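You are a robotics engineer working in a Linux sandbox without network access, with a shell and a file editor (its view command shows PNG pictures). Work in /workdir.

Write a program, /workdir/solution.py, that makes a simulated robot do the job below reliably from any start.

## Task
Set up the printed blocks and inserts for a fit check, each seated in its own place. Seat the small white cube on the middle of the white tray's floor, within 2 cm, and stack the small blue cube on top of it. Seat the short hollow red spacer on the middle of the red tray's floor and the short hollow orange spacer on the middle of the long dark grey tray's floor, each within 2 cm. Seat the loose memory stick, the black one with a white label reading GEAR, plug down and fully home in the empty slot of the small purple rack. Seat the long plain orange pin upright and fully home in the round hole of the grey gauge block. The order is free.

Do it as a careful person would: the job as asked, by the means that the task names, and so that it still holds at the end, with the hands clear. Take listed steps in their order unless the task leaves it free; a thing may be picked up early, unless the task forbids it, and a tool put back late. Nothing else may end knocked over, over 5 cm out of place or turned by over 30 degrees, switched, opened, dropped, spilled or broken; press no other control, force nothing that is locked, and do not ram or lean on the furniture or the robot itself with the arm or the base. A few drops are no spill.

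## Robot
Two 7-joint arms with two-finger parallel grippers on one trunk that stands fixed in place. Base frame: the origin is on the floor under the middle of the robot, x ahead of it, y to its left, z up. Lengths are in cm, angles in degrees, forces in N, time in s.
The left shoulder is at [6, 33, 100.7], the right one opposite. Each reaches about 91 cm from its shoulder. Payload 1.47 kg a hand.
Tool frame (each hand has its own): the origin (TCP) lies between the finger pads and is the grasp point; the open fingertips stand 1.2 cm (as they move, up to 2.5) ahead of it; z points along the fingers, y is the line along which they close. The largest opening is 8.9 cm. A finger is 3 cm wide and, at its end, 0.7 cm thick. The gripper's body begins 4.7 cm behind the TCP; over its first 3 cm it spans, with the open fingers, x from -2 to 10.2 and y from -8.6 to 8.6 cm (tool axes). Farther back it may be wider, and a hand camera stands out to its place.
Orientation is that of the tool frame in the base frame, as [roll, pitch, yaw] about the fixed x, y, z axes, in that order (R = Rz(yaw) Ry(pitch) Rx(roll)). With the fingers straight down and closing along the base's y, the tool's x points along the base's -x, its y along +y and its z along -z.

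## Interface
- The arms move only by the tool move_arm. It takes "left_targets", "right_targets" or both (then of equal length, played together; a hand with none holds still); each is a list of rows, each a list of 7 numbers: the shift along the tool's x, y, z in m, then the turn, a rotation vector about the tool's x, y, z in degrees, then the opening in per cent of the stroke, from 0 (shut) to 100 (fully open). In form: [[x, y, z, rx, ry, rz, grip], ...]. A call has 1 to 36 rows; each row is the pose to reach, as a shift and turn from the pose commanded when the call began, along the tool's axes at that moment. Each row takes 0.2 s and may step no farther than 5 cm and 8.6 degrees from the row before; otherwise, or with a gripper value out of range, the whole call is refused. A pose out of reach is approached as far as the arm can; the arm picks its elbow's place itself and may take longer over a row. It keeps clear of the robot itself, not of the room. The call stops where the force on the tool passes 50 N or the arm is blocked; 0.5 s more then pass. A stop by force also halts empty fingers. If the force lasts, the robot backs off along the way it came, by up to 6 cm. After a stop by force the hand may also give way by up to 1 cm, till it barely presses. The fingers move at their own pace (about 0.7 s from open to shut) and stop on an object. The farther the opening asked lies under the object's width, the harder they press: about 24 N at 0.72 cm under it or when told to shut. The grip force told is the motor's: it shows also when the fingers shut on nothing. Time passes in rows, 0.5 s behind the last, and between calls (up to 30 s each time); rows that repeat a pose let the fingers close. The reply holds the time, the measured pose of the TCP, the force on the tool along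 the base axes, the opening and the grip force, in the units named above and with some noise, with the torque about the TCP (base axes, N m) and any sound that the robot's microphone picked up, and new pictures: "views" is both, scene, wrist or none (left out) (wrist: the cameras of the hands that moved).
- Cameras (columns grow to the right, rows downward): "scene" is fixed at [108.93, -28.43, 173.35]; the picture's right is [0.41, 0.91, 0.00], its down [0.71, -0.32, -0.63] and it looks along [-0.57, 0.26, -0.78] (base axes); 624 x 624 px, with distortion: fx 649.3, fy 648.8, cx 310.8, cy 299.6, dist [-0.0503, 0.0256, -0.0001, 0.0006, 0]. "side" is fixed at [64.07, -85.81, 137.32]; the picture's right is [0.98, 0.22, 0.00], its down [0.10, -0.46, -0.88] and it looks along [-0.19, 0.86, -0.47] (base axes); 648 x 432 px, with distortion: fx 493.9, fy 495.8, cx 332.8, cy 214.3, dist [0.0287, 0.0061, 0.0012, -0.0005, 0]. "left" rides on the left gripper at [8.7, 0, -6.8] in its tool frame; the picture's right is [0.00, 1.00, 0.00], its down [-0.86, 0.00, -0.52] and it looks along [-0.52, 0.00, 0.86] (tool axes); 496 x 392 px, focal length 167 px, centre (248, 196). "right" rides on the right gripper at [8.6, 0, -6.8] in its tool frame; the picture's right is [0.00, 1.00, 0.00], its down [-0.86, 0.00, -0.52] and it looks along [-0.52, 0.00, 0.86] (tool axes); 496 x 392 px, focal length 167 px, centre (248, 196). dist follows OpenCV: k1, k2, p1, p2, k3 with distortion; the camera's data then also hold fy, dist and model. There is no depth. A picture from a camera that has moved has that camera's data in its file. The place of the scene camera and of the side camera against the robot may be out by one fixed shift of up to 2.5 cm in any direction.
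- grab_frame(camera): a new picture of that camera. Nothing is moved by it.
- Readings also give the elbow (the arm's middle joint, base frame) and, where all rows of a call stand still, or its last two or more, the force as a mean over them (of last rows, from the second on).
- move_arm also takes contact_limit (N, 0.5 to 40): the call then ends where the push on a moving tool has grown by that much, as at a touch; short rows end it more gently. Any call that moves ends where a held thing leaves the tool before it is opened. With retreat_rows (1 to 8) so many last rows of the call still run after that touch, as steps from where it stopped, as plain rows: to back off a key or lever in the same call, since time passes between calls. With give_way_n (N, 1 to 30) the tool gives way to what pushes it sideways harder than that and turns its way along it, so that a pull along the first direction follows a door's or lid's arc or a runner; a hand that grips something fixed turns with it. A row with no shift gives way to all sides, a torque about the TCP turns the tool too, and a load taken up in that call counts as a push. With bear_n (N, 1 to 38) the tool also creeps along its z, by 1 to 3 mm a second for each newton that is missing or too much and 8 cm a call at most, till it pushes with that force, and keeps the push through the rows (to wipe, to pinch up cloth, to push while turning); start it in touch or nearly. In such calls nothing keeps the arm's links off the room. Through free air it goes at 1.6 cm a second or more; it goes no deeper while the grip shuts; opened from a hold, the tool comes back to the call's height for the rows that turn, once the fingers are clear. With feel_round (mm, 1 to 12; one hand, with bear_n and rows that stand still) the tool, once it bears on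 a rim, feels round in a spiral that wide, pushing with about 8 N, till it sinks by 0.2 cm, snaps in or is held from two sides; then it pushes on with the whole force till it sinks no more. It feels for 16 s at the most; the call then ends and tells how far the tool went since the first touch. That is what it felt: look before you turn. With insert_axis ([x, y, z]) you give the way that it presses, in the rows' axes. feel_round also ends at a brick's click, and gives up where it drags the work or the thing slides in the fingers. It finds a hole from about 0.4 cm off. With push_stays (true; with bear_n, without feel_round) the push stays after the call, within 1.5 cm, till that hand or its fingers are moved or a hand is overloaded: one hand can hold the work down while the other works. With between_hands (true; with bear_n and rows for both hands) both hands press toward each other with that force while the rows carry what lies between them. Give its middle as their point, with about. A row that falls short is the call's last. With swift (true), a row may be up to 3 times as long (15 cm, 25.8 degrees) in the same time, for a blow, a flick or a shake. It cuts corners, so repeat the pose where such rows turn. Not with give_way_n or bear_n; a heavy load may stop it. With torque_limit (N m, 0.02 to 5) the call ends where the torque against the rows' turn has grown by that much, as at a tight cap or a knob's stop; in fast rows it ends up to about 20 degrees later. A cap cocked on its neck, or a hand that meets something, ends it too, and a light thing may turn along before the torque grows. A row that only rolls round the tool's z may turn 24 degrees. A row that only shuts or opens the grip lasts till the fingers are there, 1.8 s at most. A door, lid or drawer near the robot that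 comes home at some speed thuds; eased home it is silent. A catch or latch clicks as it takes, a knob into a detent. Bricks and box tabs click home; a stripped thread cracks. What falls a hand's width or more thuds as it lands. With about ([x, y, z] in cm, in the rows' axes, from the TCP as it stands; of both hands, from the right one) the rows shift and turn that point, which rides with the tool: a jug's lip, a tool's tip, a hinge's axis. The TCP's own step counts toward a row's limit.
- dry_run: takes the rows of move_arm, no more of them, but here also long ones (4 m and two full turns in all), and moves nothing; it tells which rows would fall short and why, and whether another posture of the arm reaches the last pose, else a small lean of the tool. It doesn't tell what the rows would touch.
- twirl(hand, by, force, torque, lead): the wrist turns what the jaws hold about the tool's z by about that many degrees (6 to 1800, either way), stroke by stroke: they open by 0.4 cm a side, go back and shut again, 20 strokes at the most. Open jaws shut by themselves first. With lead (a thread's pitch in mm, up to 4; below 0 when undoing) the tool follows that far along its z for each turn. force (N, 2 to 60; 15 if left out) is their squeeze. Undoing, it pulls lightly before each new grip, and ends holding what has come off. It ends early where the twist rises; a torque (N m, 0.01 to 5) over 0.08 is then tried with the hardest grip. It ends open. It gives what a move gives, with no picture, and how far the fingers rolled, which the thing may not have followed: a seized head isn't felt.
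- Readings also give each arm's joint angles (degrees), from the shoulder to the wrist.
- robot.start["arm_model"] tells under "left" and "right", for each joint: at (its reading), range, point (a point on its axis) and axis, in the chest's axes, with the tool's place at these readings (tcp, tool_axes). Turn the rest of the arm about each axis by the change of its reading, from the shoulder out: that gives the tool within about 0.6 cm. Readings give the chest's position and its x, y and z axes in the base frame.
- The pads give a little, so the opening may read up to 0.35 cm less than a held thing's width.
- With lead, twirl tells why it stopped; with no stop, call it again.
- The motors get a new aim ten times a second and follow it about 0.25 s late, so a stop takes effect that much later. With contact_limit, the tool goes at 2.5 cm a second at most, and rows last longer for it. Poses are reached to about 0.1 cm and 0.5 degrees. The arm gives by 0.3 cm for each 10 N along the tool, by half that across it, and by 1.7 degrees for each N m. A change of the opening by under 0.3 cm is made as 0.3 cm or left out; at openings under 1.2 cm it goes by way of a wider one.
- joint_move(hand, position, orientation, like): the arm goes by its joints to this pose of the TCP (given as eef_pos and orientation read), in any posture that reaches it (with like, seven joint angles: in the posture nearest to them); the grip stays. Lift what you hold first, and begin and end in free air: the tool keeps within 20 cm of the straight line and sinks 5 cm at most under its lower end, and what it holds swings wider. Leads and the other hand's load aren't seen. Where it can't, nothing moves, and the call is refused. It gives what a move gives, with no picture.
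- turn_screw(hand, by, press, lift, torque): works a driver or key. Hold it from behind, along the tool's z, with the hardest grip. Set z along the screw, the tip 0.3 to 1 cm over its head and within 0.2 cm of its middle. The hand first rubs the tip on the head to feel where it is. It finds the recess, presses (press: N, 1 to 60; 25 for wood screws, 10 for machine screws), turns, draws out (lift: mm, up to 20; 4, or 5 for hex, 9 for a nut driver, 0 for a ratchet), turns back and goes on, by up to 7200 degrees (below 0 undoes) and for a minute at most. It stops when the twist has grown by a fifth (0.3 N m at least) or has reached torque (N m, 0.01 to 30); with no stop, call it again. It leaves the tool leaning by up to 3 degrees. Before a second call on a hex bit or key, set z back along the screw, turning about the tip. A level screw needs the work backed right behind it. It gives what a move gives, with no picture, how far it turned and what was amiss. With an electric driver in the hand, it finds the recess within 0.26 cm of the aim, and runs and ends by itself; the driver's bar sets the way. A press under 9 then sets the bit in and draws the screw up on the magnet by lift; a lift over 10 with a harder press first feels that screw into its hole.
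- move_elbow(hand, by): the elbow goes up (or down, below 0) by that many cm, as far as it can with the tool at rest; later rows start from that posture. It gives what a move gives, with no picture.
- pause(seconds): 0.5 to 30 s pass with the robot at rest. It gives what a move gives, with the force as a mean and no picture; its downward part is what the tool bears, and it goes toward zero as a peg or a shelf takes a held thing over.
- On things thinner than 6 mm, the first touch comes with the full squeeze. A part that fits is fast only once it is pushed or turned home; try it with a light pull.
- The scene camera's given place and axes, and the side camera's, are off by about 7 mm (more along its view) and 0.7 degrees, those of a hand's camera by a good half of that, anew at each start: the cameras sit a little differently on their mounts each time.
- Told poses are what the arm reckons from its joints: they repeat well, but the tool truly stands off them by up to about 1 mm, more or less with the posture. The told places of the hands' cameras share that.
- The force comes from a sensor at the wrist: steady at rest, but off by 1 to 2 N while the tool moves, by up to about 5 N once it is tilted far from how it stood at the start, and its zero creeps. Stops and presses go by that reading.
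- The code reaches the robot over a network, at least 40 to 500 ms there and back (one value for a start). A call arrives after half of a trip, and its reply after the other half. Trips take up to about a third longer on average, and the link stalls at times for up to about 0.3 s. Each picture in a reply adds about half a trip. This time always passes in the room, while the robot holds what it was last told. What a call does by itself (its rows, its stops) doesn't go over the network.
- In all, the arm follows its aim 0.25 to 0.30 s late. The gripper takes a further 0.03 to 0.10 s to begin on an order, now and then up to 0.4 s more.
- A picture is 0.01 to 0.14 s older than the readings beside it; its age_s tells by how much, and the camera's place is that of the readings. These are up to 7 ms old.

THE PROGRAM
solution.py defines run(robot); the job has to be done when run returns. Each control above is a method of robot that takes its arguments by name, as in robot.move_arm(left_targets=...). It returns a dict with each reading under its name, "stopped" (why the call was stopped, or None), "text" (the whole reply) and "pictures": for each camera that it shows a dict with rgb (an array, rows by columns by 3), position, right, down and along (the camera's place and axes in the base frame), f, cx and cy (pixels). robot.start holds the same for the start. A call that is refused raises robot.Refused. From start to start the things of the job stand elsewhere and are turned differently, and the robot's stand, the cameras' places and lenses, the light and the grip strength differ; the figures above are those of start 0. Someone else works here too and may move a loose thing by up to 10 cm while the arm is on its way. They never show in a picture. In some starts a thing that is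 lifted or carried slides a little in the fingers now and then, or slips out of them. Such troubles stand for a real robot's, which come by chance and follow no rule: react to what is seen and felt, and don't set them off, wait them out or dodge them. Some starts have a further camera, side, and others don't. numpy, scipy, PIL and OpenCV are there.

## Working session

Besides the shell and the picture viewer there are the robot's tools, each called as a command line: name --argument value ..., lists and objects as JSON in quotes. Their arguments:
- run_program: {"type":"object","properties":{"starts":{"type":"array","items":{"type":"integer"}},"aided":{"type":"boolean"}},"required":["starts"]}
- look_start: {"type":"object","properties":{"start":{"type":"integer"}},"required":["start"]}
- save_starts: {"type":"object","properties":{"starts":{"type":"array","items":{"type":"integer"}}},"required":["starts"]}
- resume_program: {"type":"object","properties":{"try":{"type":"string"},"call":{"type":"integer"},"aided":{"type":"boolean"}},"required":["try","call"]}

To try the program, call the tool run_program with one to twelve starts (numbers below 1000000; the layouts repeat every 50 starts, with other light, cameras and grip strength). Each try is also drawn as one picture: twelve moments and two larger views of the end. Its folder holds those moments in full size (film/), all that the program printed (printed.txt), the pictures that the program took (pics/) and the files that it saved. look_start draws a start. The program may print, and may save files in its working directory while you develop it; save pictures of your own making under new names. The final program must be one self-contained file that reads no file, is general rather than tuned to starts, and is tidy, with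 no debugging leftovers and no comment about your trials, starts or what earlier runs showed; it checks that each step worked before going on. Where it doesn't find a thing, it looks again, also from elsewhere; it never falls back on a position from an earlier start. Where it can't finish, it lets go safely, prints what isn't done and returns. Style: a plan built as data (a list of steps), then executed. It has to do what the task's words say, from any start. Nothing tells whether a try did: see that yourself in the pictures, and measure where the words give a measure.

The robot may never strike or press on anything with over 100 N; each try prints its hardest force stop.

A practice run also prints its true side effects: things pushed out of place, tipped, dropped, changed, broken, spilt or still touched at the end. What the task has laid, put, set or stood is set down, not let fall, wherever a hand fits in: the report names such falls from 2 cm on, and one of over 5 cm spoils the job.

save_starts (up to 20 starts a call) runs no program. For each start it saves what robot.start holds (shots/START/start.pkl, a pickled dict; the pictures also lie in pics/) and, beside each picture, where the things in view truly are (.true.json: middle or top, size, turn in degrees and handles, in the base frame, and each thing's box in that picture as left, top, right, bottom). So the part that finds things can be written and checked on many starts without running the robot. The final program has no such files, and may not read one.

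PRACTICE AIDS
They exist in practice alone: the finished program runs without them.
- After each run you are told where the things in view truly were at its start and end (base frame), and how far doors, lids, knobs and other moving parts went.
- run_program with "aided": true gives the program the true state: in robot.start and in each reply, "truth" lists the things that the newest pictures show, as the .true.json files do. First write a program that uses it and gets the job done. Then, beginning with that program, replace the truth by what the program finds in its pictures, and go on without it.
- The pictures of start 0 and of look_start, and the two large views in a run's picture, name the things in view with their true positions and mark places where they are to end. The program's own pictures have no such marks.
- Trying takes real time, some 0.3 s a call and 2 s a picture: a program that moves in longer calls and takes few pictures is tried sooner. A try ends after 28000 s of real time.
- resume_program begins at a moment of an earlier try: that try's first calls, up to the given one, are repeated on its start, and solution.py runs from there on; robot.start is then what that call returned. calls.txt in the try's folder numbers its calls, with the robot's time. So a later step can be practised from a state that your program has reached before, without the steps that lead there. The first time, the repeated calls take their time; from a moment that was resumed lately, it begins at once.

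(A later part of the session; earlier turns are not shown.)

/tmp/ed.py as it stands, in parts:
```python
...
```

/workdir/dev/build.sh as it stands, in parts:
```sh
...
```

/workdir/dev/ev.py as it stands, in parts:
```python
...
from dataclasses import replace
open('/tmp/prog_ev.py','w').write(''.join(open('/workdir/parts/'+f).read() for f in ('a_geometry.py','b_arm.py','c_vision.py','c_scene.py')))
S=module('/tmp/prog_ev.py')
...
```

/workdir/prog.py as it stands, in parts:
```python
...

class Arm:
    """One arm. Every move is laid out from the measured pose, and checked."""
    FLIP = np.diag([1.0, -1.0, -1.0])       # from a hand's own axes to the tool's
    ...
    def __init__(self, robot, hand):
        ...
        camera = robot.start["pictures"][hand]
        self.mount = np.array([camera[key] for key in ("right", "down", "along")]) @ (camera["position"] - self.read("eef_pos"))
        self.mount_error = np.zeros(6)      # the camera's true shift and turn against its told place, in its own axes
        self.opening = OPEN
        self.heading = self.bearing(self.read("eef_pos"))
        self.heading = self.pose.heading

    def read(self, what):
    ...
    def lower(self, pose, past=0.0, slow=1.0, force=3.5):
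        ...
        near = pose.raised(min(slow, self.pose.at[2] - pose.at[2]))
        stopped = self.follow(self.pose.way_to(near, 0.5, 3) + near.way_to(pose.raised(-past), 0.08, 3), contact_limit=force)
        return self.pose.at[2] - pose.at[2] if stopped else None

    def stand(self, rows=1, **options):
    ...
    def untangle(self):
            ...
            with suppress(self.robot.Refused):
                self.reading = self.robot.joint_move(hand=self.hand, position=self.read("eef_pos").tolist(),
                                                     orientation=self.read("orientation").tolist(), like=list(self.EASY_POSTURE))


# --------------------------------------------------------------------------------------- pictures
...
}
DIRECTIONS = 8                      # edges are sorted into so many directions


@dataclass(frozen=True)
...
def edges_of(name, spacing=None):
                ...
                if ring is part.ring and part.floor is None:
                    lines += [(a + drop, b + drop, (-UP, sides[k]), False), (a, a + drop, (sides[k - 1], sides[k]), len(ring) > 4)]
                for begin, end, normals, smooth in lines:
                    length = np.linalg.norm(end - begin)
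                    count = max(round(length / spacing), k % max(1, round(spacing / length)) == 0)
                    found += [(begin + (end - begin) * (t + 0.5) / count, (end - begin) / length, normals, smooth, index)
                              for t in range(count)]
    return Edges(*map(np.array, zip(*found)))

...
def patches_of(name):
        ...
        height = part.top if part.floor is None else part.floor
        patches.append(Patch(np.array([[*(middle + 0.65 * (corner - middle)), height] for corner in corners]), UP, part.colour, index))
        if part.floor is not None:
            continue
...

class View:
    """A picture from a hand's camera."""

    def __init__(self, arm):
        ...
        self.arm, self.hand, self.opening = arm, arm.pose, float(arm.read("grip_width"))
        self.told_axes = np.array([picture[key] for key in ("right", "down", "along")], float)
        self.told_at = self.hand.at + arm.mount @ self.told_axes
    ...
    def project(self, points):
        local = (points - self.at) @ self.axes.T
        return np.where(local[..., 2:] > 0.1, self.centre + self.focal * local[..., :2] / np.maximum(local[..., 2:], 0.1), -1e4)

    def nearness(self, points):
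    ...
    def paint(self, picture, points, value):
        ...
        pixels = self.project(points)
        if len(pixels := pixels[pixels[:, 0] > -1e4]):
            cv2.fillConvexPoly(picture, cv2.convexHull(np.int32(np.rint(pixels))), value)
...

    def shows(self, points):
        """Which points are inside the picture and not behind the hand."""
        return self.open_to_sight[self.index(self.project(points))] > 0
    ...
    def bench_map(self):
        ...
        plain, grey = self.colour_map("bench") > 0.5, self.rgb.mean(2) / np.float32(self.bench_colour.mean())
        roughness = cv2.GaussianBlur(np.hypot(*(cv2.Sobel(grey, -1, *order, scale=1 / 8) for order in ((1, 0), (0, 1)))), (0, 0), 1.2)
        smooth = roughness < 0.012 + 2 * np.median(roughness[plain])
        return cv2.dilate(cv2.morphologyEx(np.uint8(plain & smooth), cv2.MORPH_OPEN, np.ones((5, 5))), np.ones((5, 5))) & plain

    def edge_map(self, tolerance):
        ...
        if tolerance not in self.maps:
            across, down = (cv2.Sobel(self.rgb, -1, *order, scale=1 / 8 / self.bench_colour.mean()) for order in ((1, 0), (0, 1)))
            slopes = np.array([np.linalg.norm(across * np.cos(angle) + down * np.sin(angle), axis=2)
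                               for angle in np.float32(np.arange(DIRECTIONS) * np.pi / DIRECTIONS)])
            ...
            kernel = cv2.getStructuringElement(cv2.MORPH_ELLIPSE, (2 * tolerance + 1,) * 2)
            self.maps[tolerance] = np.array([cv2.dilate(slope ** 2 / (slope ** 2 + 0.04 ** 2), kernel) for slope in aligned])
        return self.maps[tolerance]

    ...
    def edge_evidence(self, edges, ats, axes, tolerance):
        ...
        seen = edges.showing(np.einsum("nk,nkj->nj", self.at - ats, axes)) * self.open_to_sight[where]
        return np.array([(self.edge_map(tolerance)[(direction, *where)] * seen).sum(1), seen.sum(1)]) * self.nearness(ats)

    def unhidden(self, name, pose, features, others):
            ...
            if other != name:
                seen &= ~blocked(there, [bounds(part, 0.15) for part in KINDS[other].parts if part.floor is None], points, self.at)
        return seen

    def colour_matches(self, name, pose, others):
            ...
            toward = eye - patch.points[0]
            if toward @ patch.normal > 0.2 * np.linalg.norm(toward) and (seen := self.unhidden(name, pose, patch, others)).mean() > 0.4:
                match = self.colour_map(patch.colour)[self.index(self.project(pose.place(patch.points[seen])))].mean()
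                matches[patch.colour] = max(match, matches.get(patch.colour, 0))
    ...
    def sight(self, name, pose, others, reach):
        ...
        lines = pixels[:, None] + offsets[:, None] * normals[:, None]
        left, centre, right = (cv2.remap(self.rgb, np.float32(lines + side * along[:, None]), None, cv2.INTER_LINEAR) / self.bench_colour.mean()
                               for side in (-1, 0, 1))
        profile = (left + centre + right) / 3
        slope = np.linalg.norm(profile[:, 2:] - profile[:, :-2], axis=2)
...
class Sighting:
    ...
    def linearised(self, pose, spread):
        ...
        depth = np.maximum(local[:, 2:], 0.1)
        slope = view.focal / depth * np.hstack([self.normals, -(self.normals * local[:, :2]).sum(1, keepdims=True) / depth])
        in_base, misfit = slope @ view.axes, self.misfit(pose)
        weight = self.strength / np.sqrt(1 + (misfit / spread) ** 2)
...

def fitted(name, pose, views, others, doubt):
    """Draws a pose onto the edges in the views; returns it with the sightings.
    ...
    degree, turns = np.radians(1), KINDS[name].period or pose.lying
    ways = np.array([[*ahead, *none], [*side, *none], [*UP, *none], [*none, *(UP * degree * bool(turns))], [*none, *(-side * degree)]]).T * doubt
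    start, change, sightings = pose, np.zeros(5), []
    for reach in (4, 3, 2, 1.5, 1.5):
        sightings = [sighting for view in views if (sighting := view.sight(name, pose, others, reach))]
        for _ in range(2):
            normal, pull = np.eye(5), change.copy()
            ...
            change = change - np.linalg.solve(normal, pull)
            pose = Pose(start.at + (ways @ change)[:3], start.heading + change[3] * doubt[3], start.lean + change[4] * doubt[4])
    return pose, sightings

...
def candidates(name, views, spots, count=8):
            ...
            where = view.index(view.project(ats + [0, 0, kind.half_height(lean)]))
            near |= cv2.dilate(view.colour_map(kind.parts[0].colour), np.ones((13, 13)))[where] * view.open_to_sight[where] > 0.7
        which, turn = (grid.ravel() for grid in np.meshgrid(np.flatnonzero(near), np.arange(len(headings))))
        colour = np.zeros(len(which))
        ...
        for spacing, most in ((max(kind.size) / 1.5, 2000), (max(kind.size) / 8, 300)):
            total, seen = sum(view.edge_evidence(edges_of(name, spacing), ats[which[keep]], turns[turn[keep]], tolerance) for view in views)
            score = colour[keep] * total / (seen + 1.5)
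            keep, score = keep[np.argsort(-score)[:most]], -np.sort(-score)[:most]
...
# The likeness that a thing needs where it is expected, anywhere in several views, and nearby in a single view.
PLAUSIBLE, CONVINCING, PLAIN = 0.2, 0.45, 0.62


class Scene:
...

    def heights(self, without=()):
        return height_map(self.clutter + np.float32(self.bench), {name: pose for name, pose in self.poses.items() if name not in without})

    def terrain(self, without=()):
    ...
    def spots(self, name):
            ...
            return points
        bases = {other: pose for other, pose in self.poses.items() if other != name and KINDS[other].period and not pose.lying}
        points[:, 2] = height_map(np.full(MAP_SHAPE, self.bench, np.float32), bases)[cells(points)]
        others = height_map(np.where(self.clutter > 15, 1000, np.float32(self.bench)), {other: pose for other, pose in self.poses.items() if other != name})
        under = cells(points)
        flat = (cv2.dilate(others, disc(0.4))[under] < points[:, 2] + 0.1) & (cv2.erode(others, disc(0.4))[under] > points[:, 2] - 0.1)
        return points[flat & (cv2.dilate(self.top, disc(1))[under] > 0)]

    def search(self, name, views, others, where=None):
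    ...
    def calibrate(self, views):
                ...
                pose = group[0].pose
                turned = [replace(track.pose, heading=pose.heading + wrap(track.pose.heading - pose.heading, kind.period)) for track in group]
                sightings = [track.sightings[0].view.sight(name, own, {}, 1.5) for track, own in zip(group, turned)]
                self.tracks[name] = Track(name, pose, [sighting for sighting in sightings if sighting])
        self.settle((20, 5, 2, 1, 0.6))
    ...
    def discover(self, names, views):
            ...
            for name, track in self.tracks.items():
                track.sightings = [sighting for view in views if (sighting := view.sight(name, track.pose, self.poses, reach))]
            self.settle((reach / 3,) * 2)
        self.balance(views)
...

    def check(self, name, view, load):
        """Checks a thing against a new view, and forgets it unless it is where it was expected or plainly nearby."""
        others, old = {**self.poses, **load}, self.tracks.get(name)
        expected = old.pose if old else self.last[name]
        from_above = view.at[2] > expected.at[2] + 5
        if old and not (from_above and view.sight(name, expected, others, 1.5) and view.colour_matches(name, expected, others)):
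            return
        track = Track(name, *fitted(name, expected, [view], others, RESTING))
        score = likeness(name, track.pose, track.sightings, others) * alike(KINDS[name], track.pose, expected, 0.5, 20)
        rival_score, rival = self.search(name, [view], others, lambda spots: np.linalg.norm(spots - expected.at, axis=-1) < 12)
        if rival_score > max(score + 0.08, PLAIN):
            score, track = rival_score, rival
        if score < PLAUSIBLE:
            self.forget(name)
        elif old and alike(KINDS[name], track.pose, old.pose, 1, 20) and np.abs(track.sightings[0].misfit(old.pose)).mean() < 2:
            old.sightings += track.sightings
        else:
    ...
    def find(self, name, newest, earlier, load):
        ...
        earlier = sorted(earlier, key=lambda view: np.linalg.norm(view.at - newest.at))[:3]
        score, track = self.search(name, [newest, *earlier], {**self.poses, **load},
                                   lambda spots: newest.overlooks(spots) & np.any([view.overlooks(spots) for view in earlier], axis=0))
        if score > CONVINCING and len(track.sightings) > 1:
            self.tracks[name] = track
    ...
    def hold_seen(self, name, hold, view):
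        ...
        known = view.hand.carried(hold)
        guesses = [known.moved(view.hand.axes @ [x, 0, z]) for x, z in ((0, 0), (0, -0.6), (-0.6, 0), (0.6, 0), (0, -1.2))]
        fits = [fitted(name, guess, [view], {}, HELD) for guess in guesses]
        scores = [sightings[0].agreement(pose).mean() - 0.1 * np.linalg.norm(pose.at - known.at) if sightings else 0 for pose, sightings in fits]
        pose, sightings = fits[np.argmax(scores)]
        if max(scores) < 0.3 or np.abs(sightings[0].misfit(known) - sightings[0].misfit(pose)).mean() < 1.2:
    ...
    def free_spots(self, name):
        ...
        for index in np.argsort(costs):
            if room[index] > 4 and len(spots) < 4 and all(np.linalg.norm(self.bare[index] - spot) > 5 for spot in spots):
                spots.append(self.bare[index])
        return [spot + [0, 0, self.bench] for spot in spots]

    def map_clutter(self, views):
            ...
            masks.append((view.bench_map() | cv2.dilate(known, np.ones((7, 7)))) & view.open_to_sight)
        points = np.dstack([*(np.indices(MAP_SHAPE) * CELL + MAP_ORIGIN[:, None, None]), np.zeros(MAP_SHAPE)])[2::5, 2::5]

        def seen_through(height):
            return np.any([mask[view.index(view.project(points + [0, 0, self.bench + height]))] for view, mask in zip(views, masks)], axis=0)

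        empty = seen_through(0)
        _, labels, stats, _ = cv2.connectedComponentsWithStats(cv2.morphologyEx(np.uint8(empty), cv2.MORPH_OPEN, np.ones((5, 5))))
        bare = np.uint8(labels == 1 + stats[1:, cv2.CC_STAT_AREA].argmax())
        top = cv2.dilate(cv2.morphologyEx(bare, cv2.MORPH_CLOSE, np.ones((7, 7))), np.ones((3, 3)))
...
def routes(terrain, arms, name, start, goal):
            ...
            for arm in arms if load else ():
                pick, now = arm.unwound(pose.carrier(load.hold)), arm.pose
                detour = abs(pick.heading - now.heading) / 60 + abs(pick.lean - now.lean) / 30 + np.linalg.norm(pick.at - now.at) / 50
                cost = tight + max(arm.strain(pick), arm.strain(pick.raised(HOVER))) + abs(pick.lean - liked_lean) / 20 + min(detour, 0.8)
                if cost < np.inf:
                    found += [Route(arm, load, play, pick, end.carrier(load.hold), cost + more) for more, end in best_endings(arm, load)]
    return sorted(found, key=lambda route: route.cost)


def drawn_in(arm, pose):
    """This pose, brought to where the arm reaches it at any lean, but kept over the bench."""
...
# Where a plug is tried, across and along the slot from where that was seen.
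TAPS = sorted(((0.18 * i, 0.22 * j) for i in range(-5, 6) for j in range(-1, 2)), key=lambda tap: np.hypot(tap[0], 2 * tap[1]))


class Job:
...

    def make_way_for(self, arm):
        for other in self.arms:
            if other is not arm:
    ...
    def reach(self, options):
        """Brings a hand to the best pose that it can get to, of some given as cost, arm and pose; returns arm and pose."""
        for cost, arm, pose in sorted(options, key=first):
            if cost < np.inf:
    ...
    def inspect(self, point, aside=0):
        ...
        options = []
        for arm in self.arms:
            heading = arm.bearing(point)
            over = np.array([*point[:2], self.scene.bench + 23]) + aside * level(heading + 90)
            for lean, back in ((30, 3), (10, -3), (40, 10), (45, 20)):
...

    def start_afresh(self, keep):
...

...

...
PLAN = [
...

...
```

```bash
cd /workdir && cat > /tmp/tidy1.py <<'EOF'
exec(open('/tmp/ed.py').read())
sub(B,'''        self.mount = np.array([camera[key] for key in ("right", "down", "along")]) @ (camera["position"] - self.read("eef_pos"))
''','''        self.mount = camera_axes(camera) @ (camera["position"] - self.read("eef_pos"))
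''')
sub(B,'''class Arm:
''','''def camera_axes(picture):
    return np.array([picture[key] for key in ("right", "down", "along")], float)


class Arm:
''')
sub(V,'''np.array([picture[key] for key in ("right", "down", "along")], float)''','camera_axes(picture)')
sub(B,'''        stopped = self.follow(self.pose.way_to(near, 0.5, 3) + near.way_to(pose.raised(-past), 0.08, 3), contact_limit=force)
        return self.pose.at[2] - pose.at[2] if stopped else None
''','''        descent = self.pose.way_to(near, 0.5, 3) + near.way_to(pose.raised(-past), 0.08, 3)
        return self.pose.at[2] - pose.at[2] if self.follow(descent, contact_limit=force) else None
''')
sub(B,'''                self.reading = self.robot.joint_move(hand=self.hand, position=self.read("eef_pos").tolist(),
                                                     orientation=self.read("orientation").tolist(), like=list(self.EASY_POSTURE))
''','''                self.reading = self.robot.joint_move(
                    hand=self.hand, position=self.read("eef_pos").tolist(),
                    orientation=self.read("orientation").tolist(), like=list(self.EASY_POSTURE))
''')
sub(B,'''        self.heading = self.bearing(self.read("eef_pos"))
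        self.heading = self.pose.heading
''','''        self.heading = self.bearing(self.read("eef_pos"))     # headings are read as the nearest to this one
        self.heading = self.pose.heading
''')
sub(V,'''                    lines += [(a + drop, b + drop, (-UP, sides[k]), False), (a, a + drop, (sides[k - 1], sides[k]), len(ring) > 4)]
''','''                    lines += [(a + drop, b + drop, (-UP, sides[k]), False),
                              (a, a + drop, (sides[k - 1], sides[k]), len(ring) > 4)]
''')
sub(V,'''                    length = np.linalg.norm(end - begin)
                    count = max(round(length / spacing), k % max(1, round(spacing / length)) == 0)
                    found += [(begin + (end - begin) * (t + 0.5) / count, (end - begin) / length, normals, smooth, index)
                              for t in range(count)]
''','''                    span, length = end - begin, np.linalg.norm(end - begin)
                    count = max(round(length / spacing), k % max(1, round(spacing / length)) == 0)
                    found += [(begin + span * (t + 0.5) / count, span / length, normals, smooth, index)
                              for t in range(count)]
''')
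sub(V,'''        patches.append(Patch(np.array([[*(middle + 0.65 * (corner - middle)), height] for corner in corners]), UP, part.colour, index))
''','''        on_top = [[*(middle + 0.65 * (corner - middle)), height] for corner in corners]
        patches.append(Patch(np.array(on_top), UP, part.colour, index))
''')
sub(V,'''        return np.where(local[..., 2:] > 0.1, self.centre + self.focal * local[..., :2] / np.maximum(local[..., 2:], 0.1), -1e4)
''','''        depth = local[..., 2:]
        return np.where(depth > 0.1, self.centre + self.focal * local[..., :2] / np.maximum(depth, 0.1), BEHIND)
''')
sub(V,'''pixels[pixels[:, 0] > -1e4]''','''pixels[pixels[:, 0] > BEHIND]''')
sub(V,'''DIRECTIONS = 8                      # edges are sorted into so many directions
''','''DIRECTIONS = 8                      # edges are sorted into so many directions
BEHIND = -1e4                       # the pixel given to a point behind the camera
''')
sub(V,'''        roughness = cv2.GaussianBlur(np.hypot(*(cv2.Sobel(grey, -1, *order, scale=1 / 8) for order in ((1, 0), (0, 1)))), (0, 0), 1.2)
        smooth = roughness < 0.012 + 2 * np.median(roughness[plain])
        return cv2.dilate(cv2.morphologyEx(np.uint8(plain & smooth), cv2.MORPH_OPEN, np.ones((5, 5))), np.ones((5, 5))) & plain
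''','''        roughness = cv2.GaussianBlur(np.hypot(*gradients(grey)), (0, 0), 1.2)
        smooth, kernel = roughness < 0.012 + 2 * np.median(roughness[plain]), np.ones((5, 5))
        return cv2.dilate(cv2.morphologyEx(np.uint8(plain & smooth), cv2.MORPH_OPEN, kernel), kernel) & plain
''')
sub(V,'''            across, down = (cv2.Sobel(self.rgb, -1, *order, scale=1 / 8 / self.bench_colour.mean()) for order in ((1, 0), (0, 1)))
''','''            across, down = gradients(self.rgb, self.bench_colour.mean())
''')
sub(V,'''            self.maps[tolerance] = np.array([cv2.dilate(slope ** 2 / (slope ** 2 + 0.04 ** 2), kernel) for slope in aligned])
''','''            clarities = aligned ** 2 / (aligned ** 2 + 0.04 ** 2)
            self.maps[tolerance] = np.array([cv2.dilate(clarity, kernel) for clarity in clarities])
''')
sub(V,'''class View:
''','''def gradients(picture, unit=1):
    return [cv2.Sobel(picture, -1, *order, scale=1 / 8 / unit) for order in ((1, 0), (0, 1))]


class View:
''')
sub(V,'''        return np.array([(self.edge_map(tolerance)[(direction, *where)] * seen).sum(1), seen.sum(1)]) * self.nearness(ats)
''','''        matches = self.edge_map(tolerance)[(direction, *where)] * seen
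        return np.array([matches.sum(1), seen.sum(1)]) * self.nearness(ats)
''')
sub(V,'''                seen &= ~blocked(there, [bounds(part, 0.15) for part in KINDS[other].parts if part.floor is None], points, self.at)
''','''                boxes = [bounds(part, 0.15) for part in KINDS[other].parts if part.floor is None]
                seen &= ~blocked(there, boxes, points, self.at)
''')
sub(V,'''            if toward @ patch.normal > 0.2 * np.linalg.norm(toward) and (seen := self.unhidden(name, pose, patch, others)).mean() > 0.4:
''','''            facing = toward @ patch.normal > 0.2 * np.linalg.norm(toward)
            if facing and (seen := self.unhidden(name, pose, patch, others)).mean() > 0.4:
''')
sub(V,'''        left, centre, right = (cv2.remap(self.rgb, np.float32(lines + side * along[:, None]), None, cv2.INTER_LINEAR) / self.bench_colour.mean()
                               for side in (-1, 0, 1))
''','''        left, centre, right = (self.sample(lines + side * along[:, None]) for side in (-1, 0, 1))
''')
sub(V,'''    def shows(self, points):
''','''    def sample(self, pixels):
        """The colours between pixels, against the bench's lightness."""
        return cv2.remap(self.rgb, np.float32(pixels), None, cv2.INTER_LINEAR) / self.bench_colour.mean()

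    def shows(self, points):
''')
sub(V,'''        slope = view.focal / depth * np.hstack([self.normals, -(self.normals * local[:, :2]).sum(1, keepdims=True) / depth])
''','''        outward = (self.normals * local[:, :2]).sum(1, keepdims=True) / depth
        slope = view.focal / depth * np.hstack([self.normals, -outward])
''')
sub(V,'''    ways = np.array([[*ahead, *none], [*side, *none], [*UP, *none], [*none, *(UP * degree * bool(turns))], [*none, *(-side * degree)]]).T * doubt
''','''    ways = np.array([[*ahead, *none], [*side, *none], [*UP, *none],
                     [*none, *(UP * degree * bool(turns))], [*none, *(-side * degree)]]).T * doubt
''')
sub(V,'''            pose = Pose(start.at + (ways @ change)[:3], start.heading + change[3] * doubt[3], start.lean + change[4] * doubt[4])
''','''            swing, tip = change[3:] * doubt[3:]
            pose = Pose(start.at + (ways @ change)[:3], start.heading + swing, start.lean + tip)
''')
sub(V,'''            near |= cv2.dilate(view.colour_map(kind.parts[0].colour), np.ones((13, 13)))[where] * view.open_to_sight[where] > 0.7
''','''            tinted = cv2.dilate(view.colour_map(kind.parts[0].colour), np.ones((13, 13)))
            near |= tinted[where] * view.open_to_sight[where] > 0.7
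''')
sub(V,'''            total, seen = sum(view.edge_evidence(edges_of(name, spacing), ats[which[keep]], turns[turn[keep]], tolerance) for view in views)
''','''            edges = edges_of(name, spacing)
            total, seen = sum(view.edge_evidence(edges, ats[which[keep]], turns[turn[keep]], tolerance)
                              for view in views)
''')
sub(S,'''        return height_map(self.clutter + np.float32(self.bench), {name: pose for name, pose in self.poses.items() if name not in without})
''','''        return height_map(self.clutter + np.float32(self.bench), self.poses_but(without))
''')
sub(S,'''    def heights(self, without=()):
''','''    def poses_but(self, names):
        return {name: pose for name, pose in self.poses.items() if name not in names}

    def heights(self, without=()):
''')
sub(S,'''        bases = {other: pose for other, pose in self.poses.items() if other != name and KINDS[other].period and not pose.lying}
        points[:, 2] = height_map(np.full(MAP_SHAPE, self.bench, np.float32), bases)[cells(points)]
        others = height_map(np.where(self.clutter > 15, 1000, np.float32(self.bench)), {other: pose for other, pose in self.poses.items() if other != name})
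        under = cells(points)
        flat = (cv2.dilate(others, disc(0.4))[under] < points[:, 2] + 0.1) & (cv2.erode(others, disc(0.4))[under] > points[:, 2] - 0.1)
        return points[flat & (cv2.dilate(self.top, disc(1))[under] > 0)]
''','''        others, under = self.poses_but([name]), cells(points)
        bases = {other: pose for other, pose in others.items() if KINDS[other].period and not pose.lying}
        points[:, 2] = height_map(np.full(MAP_SHAPE, self.bench, np.float32), bases)[under]
        heights = height_map(np.where(self.clutter > 15, 1000, np.float32(self.bench)), others)
        highest, lowest = cv2.dilate(heights, disc(0.4))[under], cv2.erode(heights, disc(0.4))[under]
        flat = (highest < points[:, 2] + 0.1) & (lowest > points[:, 2] - 0.1)
        return points[flat & (cv2.dilate(self.top, disc(1))[under] > 0)]
''')
sub(S,'''                turned = [replace(track.pose, heading=pose.heading + wrap(track.pose.heading - pose.heading, kind.period)) for track in group]
                sightings = [track.sightings[0].view.sight(name, own, {}, 1.5) for track, own in zip(group, turned)]
''','''                headings = [pose.heading + wrap(track.pose.heading - pose.heading, kind.period) for track in group]
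                sightings = [track.sightings[0].view.sight(name, replace(track.pose, heading=heading), {}, 1.5)
                             for track, heading in zip(group, headings)]
''')
sub(S,'''                track.sightings = [sighting for view in views if (sighting := view.sight(name, track.pose, self.poses, reach))]
''','''                track.sightings = sightings_of(name, track.pose, views, self.poses, reach)
''')
sub(V,'''        sightings = [sighting for view in views if (sighting := view.sight(name, pose, others, reach))]
''','''        sightings = sightings_of(name, pose, views, others, reach)
''')
sub(V,'''def fitted(name''','''def sightings_of(name, pose, views, others, reach):
    return [sighting for view in views if (sighting := view.sight(name, pose, others, reach))]


def fitted(name''')
sub(S,'''        from_above = view.at[2] > expected.at[2] + 5
        if old and not (from_above and view.sight(name, expected, others, 1.5) and view.colour_matches(name, expected, others)):
            return
''','''        in_sight = view.sight(name, expected, others, 1.5) and view.colour_matches(name, expected, others)
        if old and not (in_sight and view.at[2] > expected.at[2] + 5):
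            return
''')
sub(S,'''        rival_score, rival = self.search(name, [view], others, lambda spots: np.linalg.norm(spots - expected.at, axis=-1) < 12)
''','''        rival_score, rival = self.search(name, [view], others,
                                         lambda spots: np.linalg.norm(spots - expected.at, axis=-1) < NEARBY)
''')
sub(S,'''PLAUSIBLE, CONVINCING, PLAIN = 0.2, 0.45, 0.62
''','''PLAUSIBLE, CONVINCING, PLAIN = 0.2, 0.45, 0.62
NEARBY = 12.0
''')
sub(S,'''        elif old and alike(KINDS[name], track.pose, old.pose, 1, 20) and np.abs(track.sightings[0].misfit(old.pose)).mean() < 2:
''','''        elif (old and alike(KINDS[name], track.pose, old.pose, 1, 20)
              and np.abs(track.sightings[0].misfit(old.pose)).mean() < 2):
''')
sub(S,'''        score, track = self.search(name, [newest, *earlier], {**self.poses, **load},
                                   lambda spots: newest.overlooks(spots) & np.any([view.overlooks(spots) for view in earlier], axis=0))
''','''
        def overlooked(spots):
            return newest.overlooks(spots) & np.any([view.overlooks(spots) for view in earlier], axis=0)

        score, track = self.search(name, [newest, *earlier], {**self.poses, **load}, overlooked)
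''')
sub(S,'''        guesses = [known.moved(view.hand.axes @ [x, 0, z]) for x, z in ((0, 0), (0, -0.6), (-0.6, 0), (0.6, 0), (0, -1.2))]
        fits = [fitted(name, guess, [view], {}, HELD) for guess in guesses]
        scores = [sightings[0].agreement(pose).mean() - 0.1 * np.linalg.norm(pose.at - known.at) if sightings else 0 for pose, sightings in fits]
''','''        slides = (0, 0), (0, -0.6), (-0.6, 0), (0.6, 0), (0, -1.2)
        fits = [fitted(name, known.moved(view.hand.axes @ [x, 0, z]), [view], {}, HELD) for x, z in slides]
        scores = [sightings[0].agreement(pose).mean() - 0.1 * np.linalg.norm(pose.at - known.at) if sightings else 0
                  for pose, sightings in fits]
''')
sub(S,'''            if room[index] > 4 and len(spots) < 4 and all(np.linalg.norm(self.bare[index] - spot) > 5 for spot in spots):
                spots.append(self.bare[index])
''','''            point = self.bare[index]
            if room[index] > 4 and len(spots) < 4 and all(np.linalg.norm(point - spot) > 5 for spot in spots):
                spots.append(point)
''')
sub(S,'''        points = np.dstack([*(np.indices(MAP_SHAPE) * CELL + MAP_ORIGIN[:, None, None]), np.zeros(MAP_SHAPE)])[2::5, 2::5]

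        def seen_through(height):
            return np.any([mask[view.index(view.project(points + [0, 0, self.bench + height]))] for view, mask in zip(views, masks)], axis=0)

        empty = seen_through(0)
        _, labels, stats, _ = cv2.connectedComponentsWithStats(cv2.morphologyEx(np.uint8(empty), cv2.MORPH_OPEN, np.ones((5, 5))))
''','''        x, y = np.indices(MAP_SHAPE)[:, 2::5, 2::5] * CELL + MAP_ORIGIN[:, None, None]
        points = np.dstack([x, y, np.zeros_like(x)])

        def seen_through(height):
            layer = points + [0, 0, self.bench + height]
            return np.any([mask[view.index(view.project(layer))] for view, mask in zip(views, masks)], axis=0)

        empty = seen_through(0)
        expanses = cv2.morphologyEx(np.uint8(empty), cv2.MORPH_OPEN, np.ones((5, 5)))
        _, labels, stats, _ = cv2.connectedComponentsWithStats(expanses)
''')
sub(J,'''                pick, now = arm.unwound(pose.carrier(load.hold)), arm.pose
                detour = abs(pick.heading - now.heading) / 60 + abs(pick.lean - now.lean) / 30 + np.linalg.norm(pick.at - now.at) / 50
                cost = tight + max(arm.strain(pick), arm.strain(pick.raised(HOVER))) + abs(pick.lean - liked_lean) / 20 + min(detour, 0.8)
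                if cost < np.inf:
                    found += [Route(arm, load, play, pick, end.carrier(load.hold), cost + more) for more, end in best_endings(arm, load)]
''','''                pick, now = arm.unwound(pose.carrier(load.hold)), arm.pose
                strain = max(arm.strain(pick), arm.strain(pick.raised(HOVER)))
                detour = (abs(pick.heading - now.heading) / 60 + abs(pick.lean - now.lean) / 30
                          + np.linalg.norm(pick.at - now.at) / 50)
                cost = tight + strain + abs(pick.lean - liked_lean) / 20 + min(detour, 0.8)
                if cost < np.inf:
                    found += [Route(arm, load, play, pick, end.carrier(load.hold), cost + more)
                              for more, end in best_endings(arm, load)]
''')
sub(J,'''TAPS = sorted(((0.18 * i, 0.22 * j) for i in range(-5, 6) for j in range(-1, 2)), key=lambda tap: np.hypot(tap[0], 2 * tap[1]))
''','''TAPS = sorted(((0.18 * i, 0.22 * j) for i in range(-5, 6) for j in range(-1, 2)),
              key=lambda tap: np.hypot(tap[0], 2 * tap[1]))
''')
sub(J,'''        """Brings a hand to the best pose that it can get to, of some given as cost, arm and pose; returns arm and pose."""
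''','''        """Of options given as cost, arm and pose, goes to the best that is in reach; returns its arm and pose."""
''')
sub(J,'''                if (to := routes(terrain, self.arms, name, start, there)) and (on := routes(terrain, self.arms, name, rest, goal)):
''','''                to = routes(terrain, self.arms, name, start, there)
                if on := to and routes(terrain, self.arms, name, rest, goal):
''')
sub(J,'''            arm.follow(arm.pose.way_to(arm.pose.moved(WIDE_PLAY * arm.pose.axes @ [0, 1, 0.45]), 0.2, 3), contact_limit=3.5)
''','''            stroke = WIDE_PLAY * arm.pose.axes @ [0, 1, 0.45]
            arm.follow(arm.pose.way_to(arm.pose.moved(stroke), 0.2, 3), contact_limit=3.5)
''')
sub(J,'''                lean = KINDS[name].leans[0]
                self.scene.last[name] = Pose(np.array([*arm.pose.at[:2], self.scene.bench + KINDS[name].half_height(lean)]), 0, lean)
''','''                lean = KINDS[name].leans[0]
                height = self.scene.bench + KINDS[name].half_height(lean)
                self.scene.last[name] = Pose(np.array([*arm.pose.at[:2], height]), 0, lean)
''')
sub(J,'''    def start_afresh(self, keep):
        """Forgets all but these things, with the hands out of the way."""
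        for arm in self.arms:
            self.park(arm)
        for name in set(self.scene.tracks) - set(keep):
            self.scene.forget(name)

''','')
sub(J,'''    def make_way_for(self, arm):
''','''    def stand_clear(self):
        for arm in self.arms:
            self.park(arm)

    def make_way_for(self, arm):
''')
sub(J,'''        for arm in self.arms:
            self.park(arm)
        if self.route(name, goal):
''','''        self.stand_clear()
        if self.route(name, goal):
''')
sub(S,'''    def check(self, name, view, load):
''','''    def keep_only(self, names):
        for name in [name for name in self.tracks if name not in names]:
            self.forget(name)

    def check(self, name, view, load):
''')
sub(J,'''        undone = [step.thing for step in PLAN if not job.done(step)]
        with reported("parking"):
            job.start_afresh(keep=[name for step in PLAN if job.done(step) for name in (step.thing, step.base)])
        if not undone:
            break
''','''        with reported("standing clear"):
            job.stand_clear()
        undone = [step.thing for step in PLAN if not job.done(step)]
        if not undone:
            break
        job.scene.keep_only([name for step in PLAN if job.done(step) for name in (step.thing, step.base)])
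''')
sub(J,'''def run(robot):
    job = Job(robot)
''','''def run(robot):
    """Works through the plan. For what is then left undone, the bench is surveyed anew."""
    job = Job(robot)
''')
EOF
python3 /tmp/tidy1.py && bash dev/build.sh && awk 'length($0)>120 {print NR": "$0}' prog.py; grep -n "start_afresh" -r dev parts
```

```text
1722 prog.py
```

```bash
cd /workdir && tail -30 runs/020_start156/solution.py; cat > dev/equiv.py <<'EOF'
"""equiv.py run steps partsdir : the calls that a build makes on a run's log, pickled"""
import sys,pickle; sys.path.insert(0,'dev')
import rp,numpy as np
run,steps,parts=sys.argv[1:4]
src=''.join(open(f'{parts}/{n}.py').read() for n in ('a_geometry','b_arm','c_vision','c_scene','d_job'))
open(f'/tmp/eq_{parts}.py','w').write(src)
calls=[]
class F(rp.Fake):
    def __getattr__(s,n):
        g=super().__getattr__(n)
        def h(**kw): calls.append((n,kw)); return g(**kw)
        return h
rp.Fake=F
def patch(S): S.PLAN[:]=[s for s in S.PLAN if steps=='all' or s.thing in steps.split(',')]
S,job,log=rp.replay(run,src=f'/tmp/eq_{parts}.py',patch=patch)
worst=0
for i,((n,kw),(m,kw2,_)) in enumerate(zip(calls,log[1:])):
    for k in kw:
        if k.endswith('targets'):
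            a,b=np.array(kw[k]),np.array(kw2.get(k,[]))
            d=np.abs(a-b).max() if a.shape==b.shape else 99
            if d>worst: worst=d; print(i+1,n,d)
print(parts,len(calls),len(log)-1,'worst',worst)
EOF
(python3 dev/equiv.py runs/020_start102 stick parts_v4 | tail -3) & (python3 dev/equiv.py runs/020_start102 stick parts | tail -3); wait
```

```text
    t='%s %s %s n=%d'%(n,'/'.join(_B[-2:]),_fmt(s.poses.get(n)),len(s.tracks[n].sightings) if n in s.tracks else 0); _B.clear(); return t
_trace(Scene,'check',_up); _trace(Scene,'find',_up)
_trace(Scene,'discover',lambda s,r,names,v:'bench %.2f '%s.bench+' '.join(n+':'+b for n,b in zip(names,_B[-len(names):])))
_trace(Scene,'hold_seen',lambda s,r,n,h,v:'%s %s -> %s'%(n,_fmt(h),_fmt(r)) if r is not h else '')
_trace(Arm,'lower',lambda s,r,*a:'%s %s'%(s.hand,r if r is None else round(r,2)))
_trace(Job,'take',lambda s,r,route:'%s %s %s hold %s play %.1f'%(route.load.name,route.arm.hand,_fmt(route.pick),_fmt(route.load.hold),route.play))
_trace(Job,'bring',lambda s,r,*a:'%s hand %s bench %.2f'%(_fmt(r[0]),_fmt(r[1]),s.scene.bench))
_trace(Job,'relay',lambda s,r,n,g:'%s %s'%(n,r and _fmt(r.poses[0])))
_trace(Job,'blocker',lambda s,r,n,g:'%s %s'%(n,r))
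_trace(Job,'route',lambda s,r,n,g:'' if r else n+' none')
for _n in ('perform','recover','review','survey','set_down','tap_in','feel_in','park'): _trace(Job,_n,lambda *a:'')
def run(robot):
    import pickle,traceback,time
    global _spy
    _spy=_Spy(robot); t0=time.process_time()
    try: _run(_spy)
    except Exception: print(traceback.format_exc()[-900:]); _note(traceback.format_exc())
    finally:
        pickle.dump(_spy.log,open('log.pkl','wb')); _note('cpu %.0f'%(time.process_time()-t0)); open('trace.txt','w').write('\n'.join(_T)+'\n')

# ---- practice: tilts the stick before it goes in
PLAN=[s for s in PLAN if s.thing=='stick']
_take=Job.take
def _tk(self,route):
    _take(self,route)
    h=self.load.hold; sag=_SAG[int(abs(sum(route.arm.robot.start['left_joint angles']))*10)%len(_SAG)]
    foot=h.place([0,0,-2.6]); g=replace(h,lean=h.lean+sag); self.load=Load('stick',g.moved(foot-g.place([0,0,-2.6]))); _note('SAG',sag)
_SAG=[-6,6,-9,4,0]
Job.take=_tk
Scene.hold_seen=lambda s,n,h,v:h
37 dry_run 9.395163983031322
39 move_arm 99
parts 41 63 worst 99
37 dry_run 9.395163983031322
39 move_arm 99
parts_v4 41 63 worst 99
```

```bash
cd /workdir && echo "pickle.dump(calls,open(f'/tmp/calls_{parts}.pkl','wb'))" >> dev/equiv.py && for r in 015_start111 015_start114; do (python3 dev/equiv.py runs/$r all parts_v4 | tail -1) & (python3 dev/equiv.py runs/$r all parts | tail -1); wait; python3 - <<'EOF'
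import pickle,numpy as np
a,b=(pickle.load(open(f'/tmp/calls_{p}.pkl','rb')) for p in ('parts','parts_v4'))
print(len(a),len(b),max(np.abs(np.array(x[1][k])-np.array(y[1][k])).max() for x,y in zip(a,b) for k in x[1] if k.endswith('targets')))
EOF
done
python3 - <<'EOF'
import ast,re,collections
src=open('/workdir/prog.py').read()
t=ast.parse(src)
names=set()
for n in ast.walk(t):
    if isinstance(n,(ast.FunctionDef,ast.ClassDef)): names.add(n.name)
    if isinstance(n,ast.Name) and isinstance(n.ctx,ast.Store): names.add(n.id)
    if isinstance(n,ast.Attribute) and isinstance(n.ctx,ast.Store): names.add(n.attr)
    if isinstance(n,ast.alias): names.add((n.asname or n.name).split('.')[0])
    if isinstance(n,ast.arg): names.add(n.arg)
print([n for n in names if len(re.findall(r'\b'+n+r'\b',src))<2])
# unused locals / args
for f in ast.walk(t):
    if isinstance(f,ast.FunctionDef):
        st={n.id for n in ast.walk(f) if isinstance(n,ast.Name) and isinstance(n.ctx,ast.Store)}|{a.arg for a in f.args.args}
        ld={n.id for n in ast.walk(f) if isinstance(n,ast.Name) and isinstance(n.ctx,ast.Load)}
        if st-ld-{'_','self'}: print(f.name,st-ld)
EOF
```

```text
parts_v4 116 184 worst 352.5967384287162
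parts 116 184 worst 352.5967384287162
116 116 0.0
parts_v4 119 170 worst 354.72194616960803
parts 119 170 worst 354.72194616960803
119 119 0.0
['run']
```

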